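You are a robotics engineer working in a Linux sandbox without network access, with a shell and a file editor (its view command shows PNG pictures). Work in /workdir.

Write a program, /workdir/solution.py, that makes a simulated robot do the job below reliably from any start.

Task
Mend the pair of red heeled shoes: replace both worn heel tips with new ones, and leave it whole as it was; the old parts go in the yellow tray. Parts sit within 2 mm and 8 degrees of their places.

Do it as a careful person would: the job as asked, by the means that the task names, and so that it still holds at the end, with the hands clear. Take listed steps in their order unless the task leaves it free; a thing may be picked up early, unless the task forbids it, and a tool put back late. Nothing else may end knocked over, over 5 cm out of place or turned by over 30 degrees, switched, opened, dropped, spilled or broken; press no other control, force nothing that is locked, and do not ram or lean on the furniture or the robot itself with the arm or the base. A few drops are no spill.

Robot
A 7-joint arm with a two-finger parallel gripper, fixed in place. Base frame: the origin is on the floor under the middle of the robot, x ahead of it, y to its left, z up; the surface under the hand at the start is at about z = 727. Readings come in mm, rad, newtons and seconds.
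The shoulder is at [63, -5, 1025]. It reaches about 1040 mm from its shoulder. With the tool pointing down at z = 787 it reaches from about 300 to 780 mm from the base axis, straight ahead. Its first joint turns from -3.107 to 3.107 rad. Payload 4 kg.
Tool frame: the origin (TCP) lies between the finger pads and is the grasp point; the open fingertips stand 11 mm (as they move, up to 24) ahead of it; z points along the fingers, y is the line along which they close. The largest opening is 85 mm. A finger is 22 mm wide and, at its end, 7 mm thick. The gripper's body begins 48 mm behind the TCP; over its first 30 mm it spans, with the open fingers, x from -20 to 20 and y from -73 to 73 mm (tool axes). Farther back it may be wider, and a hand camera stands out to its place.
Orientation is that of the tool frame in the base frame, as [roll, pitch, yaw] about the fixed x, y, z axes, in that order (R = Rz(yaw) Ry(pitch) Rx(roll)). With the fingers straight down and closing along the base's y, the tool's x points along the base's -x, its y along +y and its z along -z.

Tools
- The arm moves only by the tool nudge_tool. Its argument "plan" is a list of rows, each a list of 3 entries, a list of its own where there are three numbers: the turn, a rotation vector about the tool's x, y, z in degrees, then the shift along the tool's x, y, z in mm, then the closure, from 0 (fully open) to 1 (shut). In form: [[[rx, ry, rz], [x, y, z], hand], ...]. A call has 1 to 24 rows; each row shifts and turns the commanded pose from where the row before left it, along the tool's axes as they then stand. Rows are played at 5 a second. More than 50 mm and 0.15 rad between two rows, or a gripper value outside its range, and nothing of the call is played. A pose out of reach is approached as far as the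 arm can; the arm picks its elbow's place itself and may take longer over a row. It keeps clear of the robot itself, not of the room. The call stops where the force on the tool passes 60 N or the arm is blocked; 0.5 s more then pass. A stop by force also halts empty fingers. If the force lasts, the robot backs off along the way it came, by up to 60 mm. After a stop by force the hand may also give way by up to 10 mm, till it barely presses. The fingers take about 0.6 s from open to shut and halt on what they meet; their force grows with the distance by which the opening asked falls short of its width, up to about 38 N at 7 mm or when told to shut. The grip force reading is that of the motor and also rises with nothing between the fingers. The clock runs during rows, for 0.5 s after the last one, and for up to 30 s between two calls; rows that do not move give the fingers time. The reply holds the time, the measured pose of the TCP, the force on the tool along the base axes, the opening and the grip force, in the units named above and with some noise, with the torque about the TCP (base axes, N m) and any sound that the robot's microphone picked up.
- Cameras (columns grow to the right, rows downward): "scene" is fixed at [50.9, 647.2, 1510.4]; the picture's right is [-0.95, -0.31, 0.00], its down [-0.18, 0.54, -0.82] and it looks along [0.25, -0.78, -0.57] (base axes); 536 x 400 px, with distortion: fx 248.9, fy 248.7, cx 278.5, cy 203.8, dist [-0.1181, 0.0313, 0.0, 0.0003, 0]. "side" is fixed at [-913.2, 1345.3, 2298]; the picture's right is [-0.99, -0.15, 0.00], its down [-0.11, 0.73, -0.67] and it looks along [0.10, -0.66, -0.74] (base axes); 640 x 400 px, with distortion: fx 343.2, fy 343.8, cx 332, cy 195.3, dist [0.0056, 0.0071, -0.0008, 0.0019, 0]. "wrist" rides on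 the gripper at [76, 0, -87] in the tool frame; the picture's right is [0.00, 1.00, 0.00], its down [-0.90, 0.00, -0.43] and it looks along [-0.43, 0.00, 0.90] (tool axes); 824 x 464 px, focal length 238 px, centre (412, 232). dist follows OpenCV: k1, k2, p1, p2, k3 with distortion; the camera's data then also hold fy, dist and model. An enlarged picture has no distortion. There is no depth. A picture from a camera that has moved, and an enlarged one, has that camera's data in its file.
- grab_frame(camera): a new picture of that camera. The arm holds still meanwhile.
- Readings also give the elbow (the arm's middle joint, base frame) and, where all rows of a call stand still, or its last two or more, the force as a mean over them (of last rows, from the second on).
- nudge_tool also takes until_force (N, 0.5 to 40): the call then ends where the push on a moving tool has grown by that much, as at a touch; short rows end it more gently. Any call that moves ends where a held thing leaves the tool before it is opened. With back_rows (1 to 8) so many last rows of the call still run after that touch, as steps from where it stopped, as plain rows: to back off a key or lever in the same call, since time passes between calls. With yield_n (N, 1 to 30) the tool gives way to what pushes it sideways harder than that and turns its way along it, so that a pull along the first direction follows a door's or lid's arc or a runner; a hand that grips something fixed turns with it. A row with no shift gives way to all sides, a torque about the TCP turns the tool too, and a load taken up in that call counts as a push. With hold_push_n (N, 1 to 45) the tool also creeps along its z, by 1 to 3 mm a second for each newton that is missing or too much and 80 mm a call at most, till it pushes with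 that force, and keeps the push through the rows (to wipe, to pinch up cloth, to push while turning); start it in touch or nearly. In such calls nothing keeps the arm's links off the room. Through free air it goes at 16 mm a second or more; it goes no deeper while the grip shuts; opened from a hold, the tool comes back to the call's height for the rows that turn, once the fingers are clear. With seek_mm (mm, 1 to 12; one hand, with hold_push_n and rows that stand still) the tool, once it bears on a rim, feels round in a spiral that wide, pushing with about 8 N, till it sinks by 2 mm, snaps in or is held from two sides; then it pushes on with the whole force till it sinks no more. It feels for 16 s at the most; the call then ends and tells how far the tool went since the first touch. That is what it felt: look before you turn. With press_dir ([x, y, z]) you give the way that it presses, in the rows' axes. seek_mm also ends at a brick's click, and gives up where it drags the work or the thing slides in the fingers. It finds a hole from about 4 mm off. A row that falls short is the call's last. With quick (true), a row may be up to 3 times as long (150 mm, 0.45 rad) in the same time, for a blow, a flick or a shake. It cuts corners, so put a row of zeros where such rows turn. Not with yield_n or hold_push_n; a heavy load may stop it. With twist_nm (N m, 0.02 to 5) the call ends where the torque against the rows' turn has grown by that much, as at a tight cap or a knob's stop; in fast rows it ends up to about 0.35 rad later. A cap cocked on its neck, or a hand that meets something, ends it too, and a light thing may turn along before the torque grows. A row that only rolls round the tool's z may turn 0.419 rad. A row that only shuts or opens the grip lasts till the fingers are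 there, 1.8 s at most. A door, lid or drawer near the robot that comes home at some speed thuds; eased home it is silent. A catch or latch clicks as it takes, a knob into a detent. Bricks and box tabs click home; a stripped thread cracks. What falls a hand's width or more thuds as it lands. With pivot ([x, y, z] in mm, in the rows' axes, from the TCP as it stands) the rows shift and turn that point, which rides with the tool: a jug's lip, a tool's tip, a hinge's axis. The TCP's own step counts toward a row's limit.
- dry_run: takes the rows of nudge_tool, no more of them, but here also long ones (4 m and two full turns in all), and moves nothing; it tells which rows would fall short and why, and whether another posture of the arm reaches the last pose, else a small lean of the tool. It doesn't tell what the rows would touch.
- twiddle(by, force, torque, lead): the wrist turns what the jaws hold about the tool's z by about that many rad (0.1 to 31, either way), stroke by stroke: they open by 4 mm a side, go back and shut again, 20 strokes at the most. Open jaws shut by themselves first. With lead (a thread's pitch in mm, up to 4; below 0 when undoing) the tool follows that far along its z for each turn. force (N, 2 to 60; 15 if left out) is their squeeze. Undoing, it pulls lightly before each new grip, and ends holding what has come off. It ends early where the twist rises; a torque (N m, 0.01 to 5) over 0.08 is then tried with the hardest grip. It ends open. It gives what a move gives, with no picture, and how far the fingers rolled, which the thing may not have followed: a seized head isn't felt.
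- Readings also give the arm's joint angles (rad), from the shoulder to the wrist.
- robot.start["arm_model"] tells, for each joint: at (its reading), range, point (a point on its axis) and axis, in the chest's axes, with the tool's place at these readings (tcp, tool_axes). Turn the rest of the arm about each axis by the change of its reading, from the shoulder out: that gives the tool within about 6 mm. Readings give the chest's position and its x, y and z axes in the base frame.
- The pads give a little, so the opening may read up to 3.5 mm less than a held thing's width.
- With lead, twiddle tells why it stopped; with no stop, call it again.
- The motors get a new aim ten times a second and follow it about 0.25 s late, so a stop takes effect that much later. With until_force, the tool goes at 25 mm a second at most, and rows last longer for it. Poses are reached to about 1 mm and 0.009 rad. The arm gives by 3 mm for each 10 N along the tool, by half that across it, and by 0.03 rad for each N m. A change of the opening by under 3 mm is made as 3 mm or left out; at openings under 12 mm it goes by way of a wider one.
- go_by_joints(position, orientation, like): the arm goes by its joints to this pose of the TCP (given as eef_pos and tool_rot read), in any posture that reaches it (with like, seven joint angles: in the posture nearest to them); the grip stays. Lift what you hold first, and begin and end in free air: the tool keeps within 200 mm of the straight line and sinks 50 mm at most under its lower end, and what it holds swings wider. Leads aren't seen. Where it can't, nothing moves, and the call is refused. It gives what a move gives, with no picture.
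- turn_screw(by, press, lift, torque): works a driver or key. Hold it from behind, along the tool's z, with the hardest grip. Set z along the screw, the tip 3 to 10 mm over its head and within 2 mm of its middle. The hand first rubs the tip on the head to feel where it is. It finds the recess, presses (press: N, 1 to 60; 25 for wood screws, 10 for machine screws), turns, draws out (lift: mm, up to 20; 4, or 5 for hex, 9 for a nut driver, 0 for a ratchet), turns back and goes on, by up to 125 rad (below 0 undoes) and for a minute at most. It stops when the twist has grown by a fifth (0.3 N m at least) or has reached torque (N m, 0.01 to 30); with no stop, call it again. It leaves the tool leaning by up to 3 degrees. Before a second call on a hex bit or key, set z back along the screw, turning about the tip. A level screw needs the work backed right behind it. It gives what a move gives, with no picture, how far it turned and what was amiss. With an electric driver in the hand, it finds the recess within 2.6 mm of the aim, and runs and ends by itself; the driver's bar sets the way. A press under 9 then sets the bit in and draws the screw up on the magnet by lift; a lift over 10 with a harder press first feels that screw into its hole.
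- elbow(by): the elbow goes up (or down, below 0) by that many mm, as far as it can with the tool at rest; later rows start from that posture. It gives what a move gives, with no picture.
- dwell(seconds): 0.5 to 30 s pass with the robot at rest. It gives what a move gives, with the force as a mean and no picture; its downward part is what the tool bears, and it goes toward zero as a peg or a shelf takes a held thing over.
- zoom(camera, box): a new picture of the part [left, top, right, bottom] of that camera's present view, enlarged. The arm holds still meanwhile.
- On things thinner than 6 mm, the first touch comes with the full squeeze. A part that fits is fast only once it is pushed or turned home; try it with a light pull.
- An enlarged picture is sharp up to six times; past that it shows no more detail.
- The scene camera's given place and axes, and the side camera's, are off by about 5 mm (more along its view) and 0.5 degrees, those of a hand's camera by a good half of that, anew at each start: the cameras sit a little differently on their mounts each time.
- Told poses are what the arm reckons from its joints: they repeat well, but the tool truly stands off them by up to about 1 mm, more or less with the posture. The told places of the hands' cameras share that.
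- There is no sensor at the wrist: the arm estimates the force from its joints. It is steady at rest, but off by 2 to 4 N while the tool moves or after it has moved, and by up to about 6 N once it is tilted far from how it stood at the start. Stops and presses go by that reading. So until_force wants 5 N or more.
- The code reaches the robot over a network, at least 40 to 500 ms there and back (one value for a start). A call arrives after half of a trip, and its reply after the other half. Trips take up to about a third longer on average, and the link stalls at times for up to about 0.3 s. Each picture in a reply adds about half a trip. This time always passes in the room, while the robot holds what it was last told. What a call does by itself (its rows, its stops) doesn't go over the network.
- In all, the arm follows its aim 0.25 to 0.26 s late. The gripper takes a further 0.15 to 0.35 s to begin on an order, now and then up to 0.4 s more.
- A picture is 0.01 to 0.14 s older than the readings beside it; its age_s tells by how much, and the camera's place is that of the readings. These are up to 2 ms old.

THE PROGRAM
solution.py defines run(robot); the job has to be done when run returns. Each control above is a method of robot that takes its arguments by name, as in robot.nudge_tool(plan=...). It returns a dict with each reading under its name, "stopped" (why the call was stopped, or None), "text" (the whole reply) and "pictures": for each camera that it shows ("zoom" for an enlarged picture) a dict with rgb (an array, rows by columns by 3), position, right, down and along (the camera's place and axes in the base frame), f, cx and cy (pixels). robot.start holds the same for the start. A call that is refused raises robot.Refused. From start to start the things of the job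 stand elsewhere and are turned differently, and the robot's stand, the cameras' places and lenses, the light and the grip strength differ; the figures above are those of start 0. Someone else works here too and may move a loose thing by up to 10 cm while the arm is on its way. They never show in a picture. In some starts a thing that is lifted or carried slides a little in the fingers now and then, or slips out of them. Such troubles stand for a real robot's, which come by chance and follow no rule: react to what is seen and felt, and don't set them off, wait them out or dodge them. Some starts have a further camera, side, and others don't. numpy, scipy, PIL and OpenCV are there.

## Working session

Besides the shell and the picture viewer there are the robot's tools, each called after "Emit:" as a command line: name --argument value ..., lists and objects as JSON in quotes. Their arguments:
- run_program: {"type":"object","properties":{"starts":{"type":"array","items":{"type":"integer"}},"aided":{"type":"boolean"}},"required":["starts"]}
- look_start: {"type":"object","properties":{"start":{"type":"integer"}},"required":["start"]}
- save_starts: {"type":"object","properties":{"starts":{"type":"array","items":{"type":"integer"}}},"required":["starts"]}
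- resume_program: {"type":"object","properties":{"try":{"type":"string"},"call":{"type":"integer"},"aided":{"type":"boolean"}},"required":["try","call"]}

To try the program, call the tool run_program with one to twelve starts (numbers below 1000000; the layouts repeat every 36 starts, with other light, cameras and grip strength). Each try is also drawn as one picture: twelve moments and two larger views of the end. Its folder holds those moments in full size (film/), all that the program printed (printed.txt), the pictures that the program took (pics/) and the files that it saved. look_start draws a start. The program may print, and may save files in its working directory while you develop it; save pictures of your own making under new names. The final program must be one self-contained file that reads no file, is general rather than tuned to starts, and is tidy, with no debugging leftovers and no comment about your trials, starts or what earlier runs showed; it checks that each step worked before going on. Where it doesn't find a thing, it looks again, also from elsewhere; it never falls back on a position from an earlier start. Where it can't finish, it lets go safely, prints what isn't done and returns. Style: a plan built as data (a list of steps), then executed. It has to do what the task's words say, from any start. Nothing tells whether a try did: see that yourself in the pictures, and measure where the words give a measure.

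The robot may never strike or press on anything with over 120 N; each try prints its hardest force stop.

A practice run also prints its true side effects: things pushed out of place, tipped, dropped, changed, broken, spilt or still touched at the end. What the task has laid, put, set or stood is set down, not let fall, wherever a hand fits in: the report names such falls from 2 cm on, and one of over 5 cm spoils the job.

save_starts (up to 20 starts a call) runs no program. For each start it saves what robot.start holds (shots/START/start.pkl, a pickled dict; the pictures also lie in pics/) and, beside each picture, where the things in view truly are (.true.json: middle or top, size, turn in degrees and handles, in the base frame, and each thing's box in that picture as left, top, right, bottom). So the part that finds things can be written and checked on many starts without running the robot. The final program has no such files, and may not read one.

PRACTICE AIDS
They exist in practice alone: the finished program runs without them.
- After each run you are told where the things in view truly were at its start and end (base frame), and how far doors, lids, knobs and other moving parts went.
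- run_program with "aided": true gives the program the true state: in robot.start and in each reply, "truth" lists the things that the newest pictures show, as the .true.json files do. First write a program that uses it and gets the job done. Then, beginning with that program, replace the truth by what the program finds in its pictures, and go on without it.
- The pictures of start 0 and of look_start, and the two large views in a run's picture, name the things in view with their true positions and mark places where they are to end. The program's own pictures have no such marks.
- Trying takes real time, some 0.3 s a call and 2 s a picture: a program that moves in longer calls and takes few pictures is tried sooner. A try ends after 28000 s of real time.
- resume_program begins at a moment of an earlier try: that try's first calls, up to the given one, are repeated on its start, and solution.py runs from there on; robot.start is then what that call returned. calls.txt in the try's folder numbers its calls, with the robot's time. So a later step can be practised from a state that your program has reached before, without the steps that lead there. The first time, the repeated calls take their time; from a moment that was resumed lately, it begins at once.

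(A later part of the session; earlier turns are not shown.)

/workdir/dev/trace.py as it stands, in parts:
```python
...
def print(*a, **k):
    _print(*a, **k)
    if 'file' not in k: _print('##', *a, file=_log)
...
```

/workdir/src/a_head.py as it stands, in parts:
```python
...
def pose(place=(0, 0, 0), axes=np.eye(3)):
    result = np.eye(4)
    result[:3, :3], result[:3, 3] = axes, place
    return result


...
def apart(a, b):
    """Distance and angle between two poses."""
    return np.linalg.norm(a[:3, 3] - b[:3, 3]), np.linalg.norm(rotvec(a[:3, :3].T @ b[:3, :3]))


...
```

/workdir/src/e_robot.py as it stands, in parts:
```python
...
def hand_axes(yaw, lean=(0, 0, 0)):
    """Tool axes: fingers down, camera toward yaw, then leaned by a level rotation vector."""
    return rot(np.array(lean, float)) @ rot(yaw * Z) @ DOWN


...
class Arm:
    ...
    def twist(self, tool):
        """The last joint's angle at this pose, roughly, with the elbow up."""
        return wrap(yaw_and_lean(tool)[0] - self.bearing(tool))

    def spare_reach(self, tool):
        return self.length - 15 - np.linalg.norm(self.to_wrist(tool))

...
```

Emit:
resume_program --try "011_start11" --call 20

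```text
start 11: the program ran to its end; ended at 44 s after 14 calls; force stops 0; side effects: ht worn1 is still touched; picture: runs/012_start11/film.png
truly, at the start (base frame, mm): black heel tip middle [577.0, 321.0, 745.0], turned -58.0 degrees; black heel tip middle [600.0, 108.0, 746.0], turned -155.0 degrees; worn heel tip middle [662.0, 93.0, 875.0], turned 6.0 degrees; worn heel tip middle [652.0, 196.0, 875.0], turned 6.0 degrees; scrap top [699.0, -53.0, 740.0], turned -84.0 degrees; blue centre cleat middle [570.0, 454.0, 754.0], turned -84.0 degrees; short orange stud middle [566.0, 500.0, 756.0], turned -84.0 degrees
truly, at the end (base frame, mm): black heel tip middle [577.0, 321.0, 745.0], turned -58.0 degrees; black heel tip middle [600.0, 108.0, 746.0], turned -155.0 degrees; worn heel tip middle [662.0, 93.0, 875.0], turned 6.0 degrees; worn heel tip middle [652.0, 197.0, 946.0], turned 6.0 degrees; scrap top [699.0, -53.0, 740.0], turned -84.0 degrees; yellow tray middle [699.0, -53.0, 750.0], turned -84.0 degrees; blue centre cleat middle [570.0, 454.0, 754.0], turned -84.0 degrees; short orange stud middle [566.0, 500.0, 756.0], turned -84.0 degrees; short orange stud middle [561.0, 546.0, 756.0], turned -84.0 degrees
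02, 0.098]
contact_force: [1.1, -3.0, 1.0]
mean force: [0.93, -1.56, 1.26]
torque: [0.18, -0.05, -0.07]
grip_width: 34.0
gripper_force: 48.4
joint angles: [0.504, 0.899, 0.461, 0.97, -0.363, 1.34, -0.023]
elbow: [353.0, 155.2, 1284.0]
joints allow a turn about the tool's z of: [3.316, -3.491]
chest position: [0.2, -0.1, 1024.6]
chest axes: [[1.0, 0.0, -0.0001], [0.0, 1.0, 0.0], [0.0001, 0.0, 1.0]]
0 [656.1, 196.7, 901.3] [3.14, -0.002, 0.098] [2.5, -1.2, -7.6] None []
1 [656.1, 196.7, 902.1] [3.14, 0.0, 0.098] [3.0, -0.6, -14.3] None []
2 [657.5, 197.9, 920.0] [-3.14, -0.007, 0.099] [-1.4, -0.9, -0.6] None ['heard: pop']
3 [655.5, 197.2, 922.0] [3.141, -0.002, 0.098] [0.4, -0.8, -0.5] None []
4 [656.8, 197.1, 926.8] [3.141, -0.002, 0.098] [0.2, -0.3, -0.5] None []
5 [656.1, 197.5, 932.0] [3.141, -0.002, 0.098] [0.5, -0.4, -0.6] None []
6 [655.7, 197.4, 937.5] [3.141, -0.002, 0.098] [-0.1, -0.6, -0.7] None []
7 [655.9, 197.6, 942.6] [3.141, -0.004, 0.098] [-0.8, -0.4, -0.7] None []
8 [655.9, 196.5, 947.0] [3.141, -0.002, 0.098] [0.5, 0.3, 0.3] None []
9 [655.7, 196.8, 951.5] [3.141, -0.002, 0.098] [1.4, -0.4, -1.5] None []
10 [656.2, 197.1, 956.5] [3.141, -0.002, 0.098] [0.5, -1.9, -1.0] None []
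11 [655.9, 197.1, 962.2] [3.141, -0.002, 0.098] [0.5, -0.7, -0.2] None []
12 [656.2, 197.4, 967.0] [3.141, -0.002, 0.098] [0.3, -0.3, 0.4] None []
13 [655.8, 197.4, 972.1] [3.141, -0.002, 0.098] [0.1, -0.8, -0.4] None []
```

```bash
cd /workdir; cat > solution.py <<'E'
import numpy as np
def run(robot):
    for k in range(4):
        r = robot.nudge_tool(plan=[[[0,0,0],[0,0,-2.8],1]]*9)
        print(k, r['time'], r['eef_pos'], r['tool_rot'], r['contact_force'], r['stopped'], [l for l in r['text'].splitlines() if 'heard' in l])
E
```

```text
(no output)
```

Emit:
resume_program --try "011_start11" --call 20

```text
start 11: the program ran to its end; ended at 38 s after 4 calls; force stops 0; side effects: ht worn1 is still touched; picture: runs/013_start11/film.png
truly, at the start (base frame, mm): black heel tip middle [577.0, 321.0, 745.0], turned -58.0 degrees; black heel tip middle [600.0, 108.0, 746.0], turned -155.0 degrees; worn heel tip middle [662.0, 93.0, 875.0], turned 6.0 degrees; worn heel tip middle [652.0, 196.0, 875.0], turned 6.0 degrees; scrap top [699.0, -53.0, 740.0], turned -84.0 degrees; blue centre cleat middle [570.0, 454.0, 754.0], turned -84.0 degrees; short orange stud middle [566.0, 500.0, 756.0], turned -84.0 degrees
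truly, at the end (base frame, mm): black heel tip middle [577.0, 321.0, 745.0], turned -58.0 degrees; black heel tip middle [600.0, 108.0, 746.0], turned -155.0 degrees; worn heel tip middle [662.0, 93.0, 875.0], turned 6.0 degrees; worn heel tip middle [653.0, 196.0, 928.0], turned 6.0 degrees; scrap top [699.0, -53.0, 740.0], turned -84.0 degrees; yellow tray middle [699.0, -53.0, 750.0], turned -84.0 degrees; blue centre cleat middle [570.0, 454.0, 754.0], turned -84.0 degrees; short orange stud middle [566.0, 500.0, 756.0], turned -84.0 degrees; short orange stud middle [561.0, 546.0, 756.0], turned -84.0 degrees
0 29.9 [655.8, 197.0, 903.3] [3.135, 0.011, 0.097] [9.7, 1.3, -19.7] None []
1 32.9 [655.9, 197.4, 904.7] [3.124, 0.031, 0.097] [2.5, -2.0, -2.9] stopped in row 9: the arm was blocked; the commanded pose is now the measured one []
2 35.5 [656.3, 197.6, 905.6] [3.117, 0.051, 0.099] [10.7, 1.3, -19.5] None []
3 38.1 [656.8, 197.5, 955.7] [3.124, 0.037, 0.098] [0.3, 0.2, 0.3] None ['heard: pop']
```

```bash
cd /workdir; cat src/[a-z]_*.py > solution.py; cat >> solution.py <<'E'
def run(robot):
    np.set_printoptions(precision=2, suppress=True)
    arm = Arm(robot); arm.closure = 1
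    t = robot.start['text']; print([l for l in t.splitlines() if l.startswith(('joint','eef','tool','elbow','stop'))])
    goal = pose(arm.tool[:3,3], hand_axes(np.radians(-46.5+90)))
    for k in range(2):
        r = robot.nudge_tool(plan=[[[0,0,0],[0,0,0],1]]*2)
        print([l for l in r['text'].splitlines() if l.startswith(('joint','eef','tool','elbow','stop'))])
    print(apart(arm.tool, goal), arm.twist(arm.tool), arm.twist(goal), arm.spare_reach(goal))
E
```

```text
(no output)
```

Emit:
resume_program --try "011_start5" --call 142

```text
start 5: the program ran to its end; ended at 259 s after 2 calls; force stops 0; side effects: none; picture: runs/014_start5/film.png
truly, at the start (base frame, mm): black heel tip middle [495.0, -114.0, 733.0], turned 5.0 degrees; black heel tip middle [462.0, -173.0, 733.0], turned 109.0 degrees; worn heel tip middle [422.0, -299.0, 862.0], turned -47.0 degrees; worn heel tip middle [498.0, -227.0, 862.0], turned -47.0 degrees; scrap top [330.0, -416.0, 726.0], turned -137.0 degrees; yellow tray middle [330.0, -416.0, 736.0], turned -137.0 degrees
truly, at the end (base frame, mm): black heel tip middle [498.0, -227.0, 862.0], turned -47.0 degrees; black heel tip middle [423.0, -299.0, 864.0], turned -47.0 degrees; worn heel tip middle [355.0, -434.0, 737.0], turned -136.0 degrees; worn heel tip middle [313.0, -391.0, 737.0], turned -137.0 degrees; scrap top [330.0, -416.0, 726.0], turned -137.0 degrees; yellow tray middle [330.0, -416.0, 736.0], turned -137.0 degrees; blue centre cleat middle [653.0, -5.0, 741.0], turned -137.0 degrees
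['eef_pos: [424.1, -297.2, 935.6]', 'tool_rot: [3.121, 0.051, 0.302]', 'joint angles: [-1.253, 1.382, -2.0, 1.562, -1.756, -2.046, 3.058]', 'elbow: [175.0, -396.0, 1109.9]', "joints allow a turn about the tool's z of: [6.283, 0.0]"]
['eef_pos: [424.1, -297.2, 935.6]', 'tool_rot: [3.121, 0.051, 0.302]', 'joint angles: [-1.253, 1.381, -2.0, 1.562, -1.756, -2.046, 3.058]', 'elbow: [175.0, -396.0, 1109.9]', "joints allow a turn about the tool's z of: [6.283, 0.0]"]
['eef_pos: [424.1, -297.2, 935.6]', 'tool_rot: [3.121, 0.051, 0.302]', 'joint angles: [-1.253, 1.381, -2.0, 1.562, -1.756, -2.046, 3.058]', 'elbow: [175.0, -396.0, 1109.9]', "joints allow a turn about the tool's z of: [6.283, 0.0]"]
(np.float64(0.0), np.float64(0.4599352233737861)) 0.9355339738643851 1.443959830205161 123.52813634182701
```

```bash
cd /workdir; cat > solution.py <<'E'
import numpy as np
def run(robot):
    def go(rows, **k):
        r = robot.nudge_tool(plan=rows, **k); show(r); return r
    def show(r):
        print(r['time'], r['eef_pos'], r['tool_rot'], r['contact_force'], r['grip_width'], (r['stopped'] or '')[:40], [l for l in r['text'].splitlines() if 'heard' in l], r['joint angles'])
    go([[[0,0,0],[0,0,0],.45]]*3)
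    go([[[0,0,0],[0,0,5],.45]]*3)
    go([[[0,0,0],[0,0,0],1]]*3)
    for k in range(9):
        go([[[0,0,0],[0,0,-2.5],1]]*2)
    print('hold')
    go([[[0,0,0],[0,0,0],1]]*15, hold_push_n=35, press_dir=[0,0,-1])
    go([[[0,0,0],[0,0,0],1]]*15, hold_push_n=35, press_dir=[0,0,-1])
E
```

```text
(no output)
```

Emit:
resume_program --try "011_start11" --call 20

```text
start 11: the program ran to its end; ended at 52 s after 14 calls; force stops 0; side effects: ht worn1 is still touched; picture: runs/015_start11/film.png
truly, at the start (base frame, mm): black heel tip middle [577.0, 321.0, 745.0], turned -58.0 degrees; black heel tip middle [600.0, 108.0, 746.0], turned -155.0 degrees; worn heel tip middle [662.0, 93.0, 875.0], turned 6.0 degrees; worn heel tip middle [652.0, 196.0, 875.0], turned 6.0 degrees; scrap top [699.0, -53.0, 740.0], turned -84.0 degrees; blue centre cleat middle [570.0, 454.0, 754.0], turned -84.0 degrees; short orange stud middle [566.0, 500.0, 756.0], turned -84.0 degrees
truly, at the end (base frame, mm): black heel tip middle [577.0, 321.0, 745.0], turned -58.0 degrees; black heel tip middle [600.0, 108.0, 746.0], turned -155.0 degrees; worn heel tip middle [662.0, 93.0, 875.0], turned 6.0 degrees; worn heel tip middle [652.0, 196.0, 875.0], turned 6.0 degrees; scrap top [699.0, -53.0, 740.0], turned -84.0 degrees; yellow tray middle [699.0, -53.0, 750.0], turned -84.0 degrees; blue centre cleat middle [570.0, 454.0, 754.0], turned -84.0 degrees; short orange stud middle [566.0, 500.0, 756.0], turned -84.0 degrees; short orange stud middle [561.0, 546.0, 756.0], turned -84.0 degrees; short orange stud middle [557.0, 591.0, 756.0], turned -84.0 degrees
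29.1 [656.3, 197.2, 901.8] [-3.134, -0.002, 0.098] [0.5, -0.9, 1.6] 46.8  [] [0.499, 0.897, 0.456, 0.97, -0.368, 1.34, -0.019]
30.4 [656.4, 197.1, 886.5] [-3.134, 0.0, 0.098] [0.6, -1.3, 0.7] 46.8  [] [0.501, 0.911, 0.45, 0.993, -0.37, 1.306, -0.014]
32.2 [656.5, 196.6, 886.9] [-3.137, -0.002, 0.098] [0.2, -3.5, 1.2] 34.0  [] [0.501, 0.911, 0.45, 0.993, -0.37, 1.306, -0.014]
33.4 [656.6, 196.6, 886.9] [-3.137, -0.002, 0.098] [1.9, -3.5, -6.3] 34.0  [] [0.501, 0.911, 0.45, 0.993, -0.368, 1.306, -0.014]
34.5 [656.6, 196.6, 886.9] [-3.137, 0.0, 0.098] [4.2, -3.1, -14.4] 34.0  [] [0.499, 0.911, 0.449, 0.991, -0.368, 1.307, -0.014]
35.7 [656.6, 196.6, 887.0] [-3.136, 0.004, 0.097] [6.4, -2.5, -19.5] 34.0  [] [0.497, 0.913, 0.449, 0.988, -0.368, 1.312, -0.016]
36.9 [656.7, 196.6, 887.0] [-3.136, 0.007, 0.097] [8.6, -1.7, -19.9] 34.0  [] [0.496, 0.916, 0.449, 0.981, -0.368, 1.321, -0.016]
38.1 [656.8, 196.6, 887.0] [-3.138, 0.013, 0.098] [10.9, -0.9, -20.6] 34.0  [] [0.494, 0.92, 0.447, 0.972, -0.368, 1.33, -0.017]
39.2 [656.9, 196.7, 887.0] [-3.138, 0.015, 0.098] [12.9, -0.4, -21.2] 34.0  [] [0.492, 0.922, 0.447, 0.965, -0.367, 1.335, -0.019]
40.9 [656.9, 196.9, 887.1] [-3.138, 0.019, 0.098] [2.9, -1.9, 0.8] 34.0 stopped in row 2: the arm was blocked (h [] [0.487, 0.927, 0.438, 0.956, -0.361, 1.342, -0.023]
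42.1 [656.9, 196.9, 887.1] [-3.138, 0.017, 0.098] [4.9, -0.9, -2.8] 34.0  [] [0.489, 0.925, 0.438, 0.958, -0.361, 1.34, -0.023]
43.2 [657.0, 196.9, 887.1] [-3.138, 0.019, 0.098] [4.5, -1.9, -10.3] 34.0  [] [0.487, 0.925, 0.438, 0.956, -0.361, 1.342, -0.023]
hold
47.4 [658.3, 197.4, 887.5] [3.128, 0.092, 0.096] [2.7, -3.3, 0.2] 34.0 stopped in row 15: the arm was blocked ( [] [0.452, 0.997, 0.412, 0.798, -0.339, 1.492, -0.061]
51.6 [660.1, 197.6, 888.0] [3.117, 0.185, 0.092] [1.9, -2.5, 0.3] 34.0 stopped in row 15: the arm was blocked ( [] [0.4, 1.105, 0.38, 0.553, -0.335, 1.703, -0.106]
```

```bash
cd /workdir; cat runs/015_start11/printed.txt
```

```text
29.1 [656.3, 197.2, 901.8] [-3.134, -0.002, 0.098] [0.5, -0.9, 1.6] 46.8  [] [0.499, 0.897, 0.456, 0.97, -0.368, 1.34, -0.019]
30.4 [656.4, 197.1, 886.5] [-3.134, 0.0, 0.098] [0.6, -1.3, 0.7] 46.8  [] [0.501, 0.911, 0.45, 0.993, -0.37, 1.306, -0.014]
32.2 [656.5, 196.6, 886.9] [-3.137, -0.002, 0.098] [0.2, -3.5, 1.2] 34.0  [] [0.501, 0.911, 0.45, 0.993, -0.37, 1.306, -0.014]
33.4 [656.6, 196.6, 886.9] [-3.137, -0.002, 0.098] [1.9, -3.5, -6.3] 34.0  [] [0.501, 0.911, 0.45, 0.993, -0.368, 1.306, -0.014]
34.5 [656.6, 196.6, 886.9] [-3.137, 0.0, 0.098] [4.2, -3.1, -14.4] 34.0  [] [0.499, 0.911, 0.449, 0.991, -0.368, 1.307, -0.014]
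35.7 [656.6, 196.6, 887.0] [-3.136, 0.004, 0.097] [6.4, -2.5, -19.5] 34.0  [] [0.497, 0.913, 0.449, 0.988, -0.368, 1.312, -0.016]
36.9 [656.7, 196.6, 887.0] [-3.136, 0.007, 0.097] [8.6, -1.7, -19.9] 34.0  [] [0.496, 0.916, 0.449, 0.981, -0.368, 1.321, -0.016]
38.1 [656.8, 196.6, 887.0] [-3.138, 0.013, 0.098] [10.9, -0.9, -20.6] 34.0  [] [0.494, 0.92, 0.447, 0.972, -0.368, 1.33, -0.017]
39.2 [656.9, 196.7, 887.0] [-3.138, 0.015, 0.098] [12.9, -0.4, -21.2] 34.0  [] [0.492, 0.922, 0.447, 0.965, -0.367, 1.335, -0.019]
40.9 [656.9, 196.9, 887.1] [-3.138, 0.019, 0.098] [2.9, -1.9, 0.8] 34.0 stopped in row 2: the arm was blocked (h [] [0.487, 0.927, 0.438, 0.956, -0.361, 1.342, -0.023]
42.1 [656.9, 196.9, 887.1] [-3.138, 0.017, 0.098] [4.9, -0.9, -2.8] 34.0  [] [0.489, 0.925, 0.438, 0.958, -0.361, 1.34, -0.023]
43.2 [657.0, 196.9, 887.1] [-3.138, 0.019, 0.098] [4.5, -1.9, -10.3] 34.0  [] [0.487, 0.925, 0.438, 0.956, -0.361, 1.342, -0.023]
hold
47.4 [658.3, 197.4, 887.5] [3.128, 0.092, 0.096] [2.7, -3.3, 0.2] 34.0 stopped in row 15: the arm was blocked ( [] [0.452, 0.997, 0.412, 0.798, -0.339, 1.492, -0.061]
51.6 [660.1, 197.6, 888.0] [3.117, 0.185, 0.092] [1.9, -2.5, 0.3] 34.0 stopped in row 15: the arm was blocked ( [] [0.4, 1.105, 0.38, 0.553, -0.335, 1.703, -0.106]
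```

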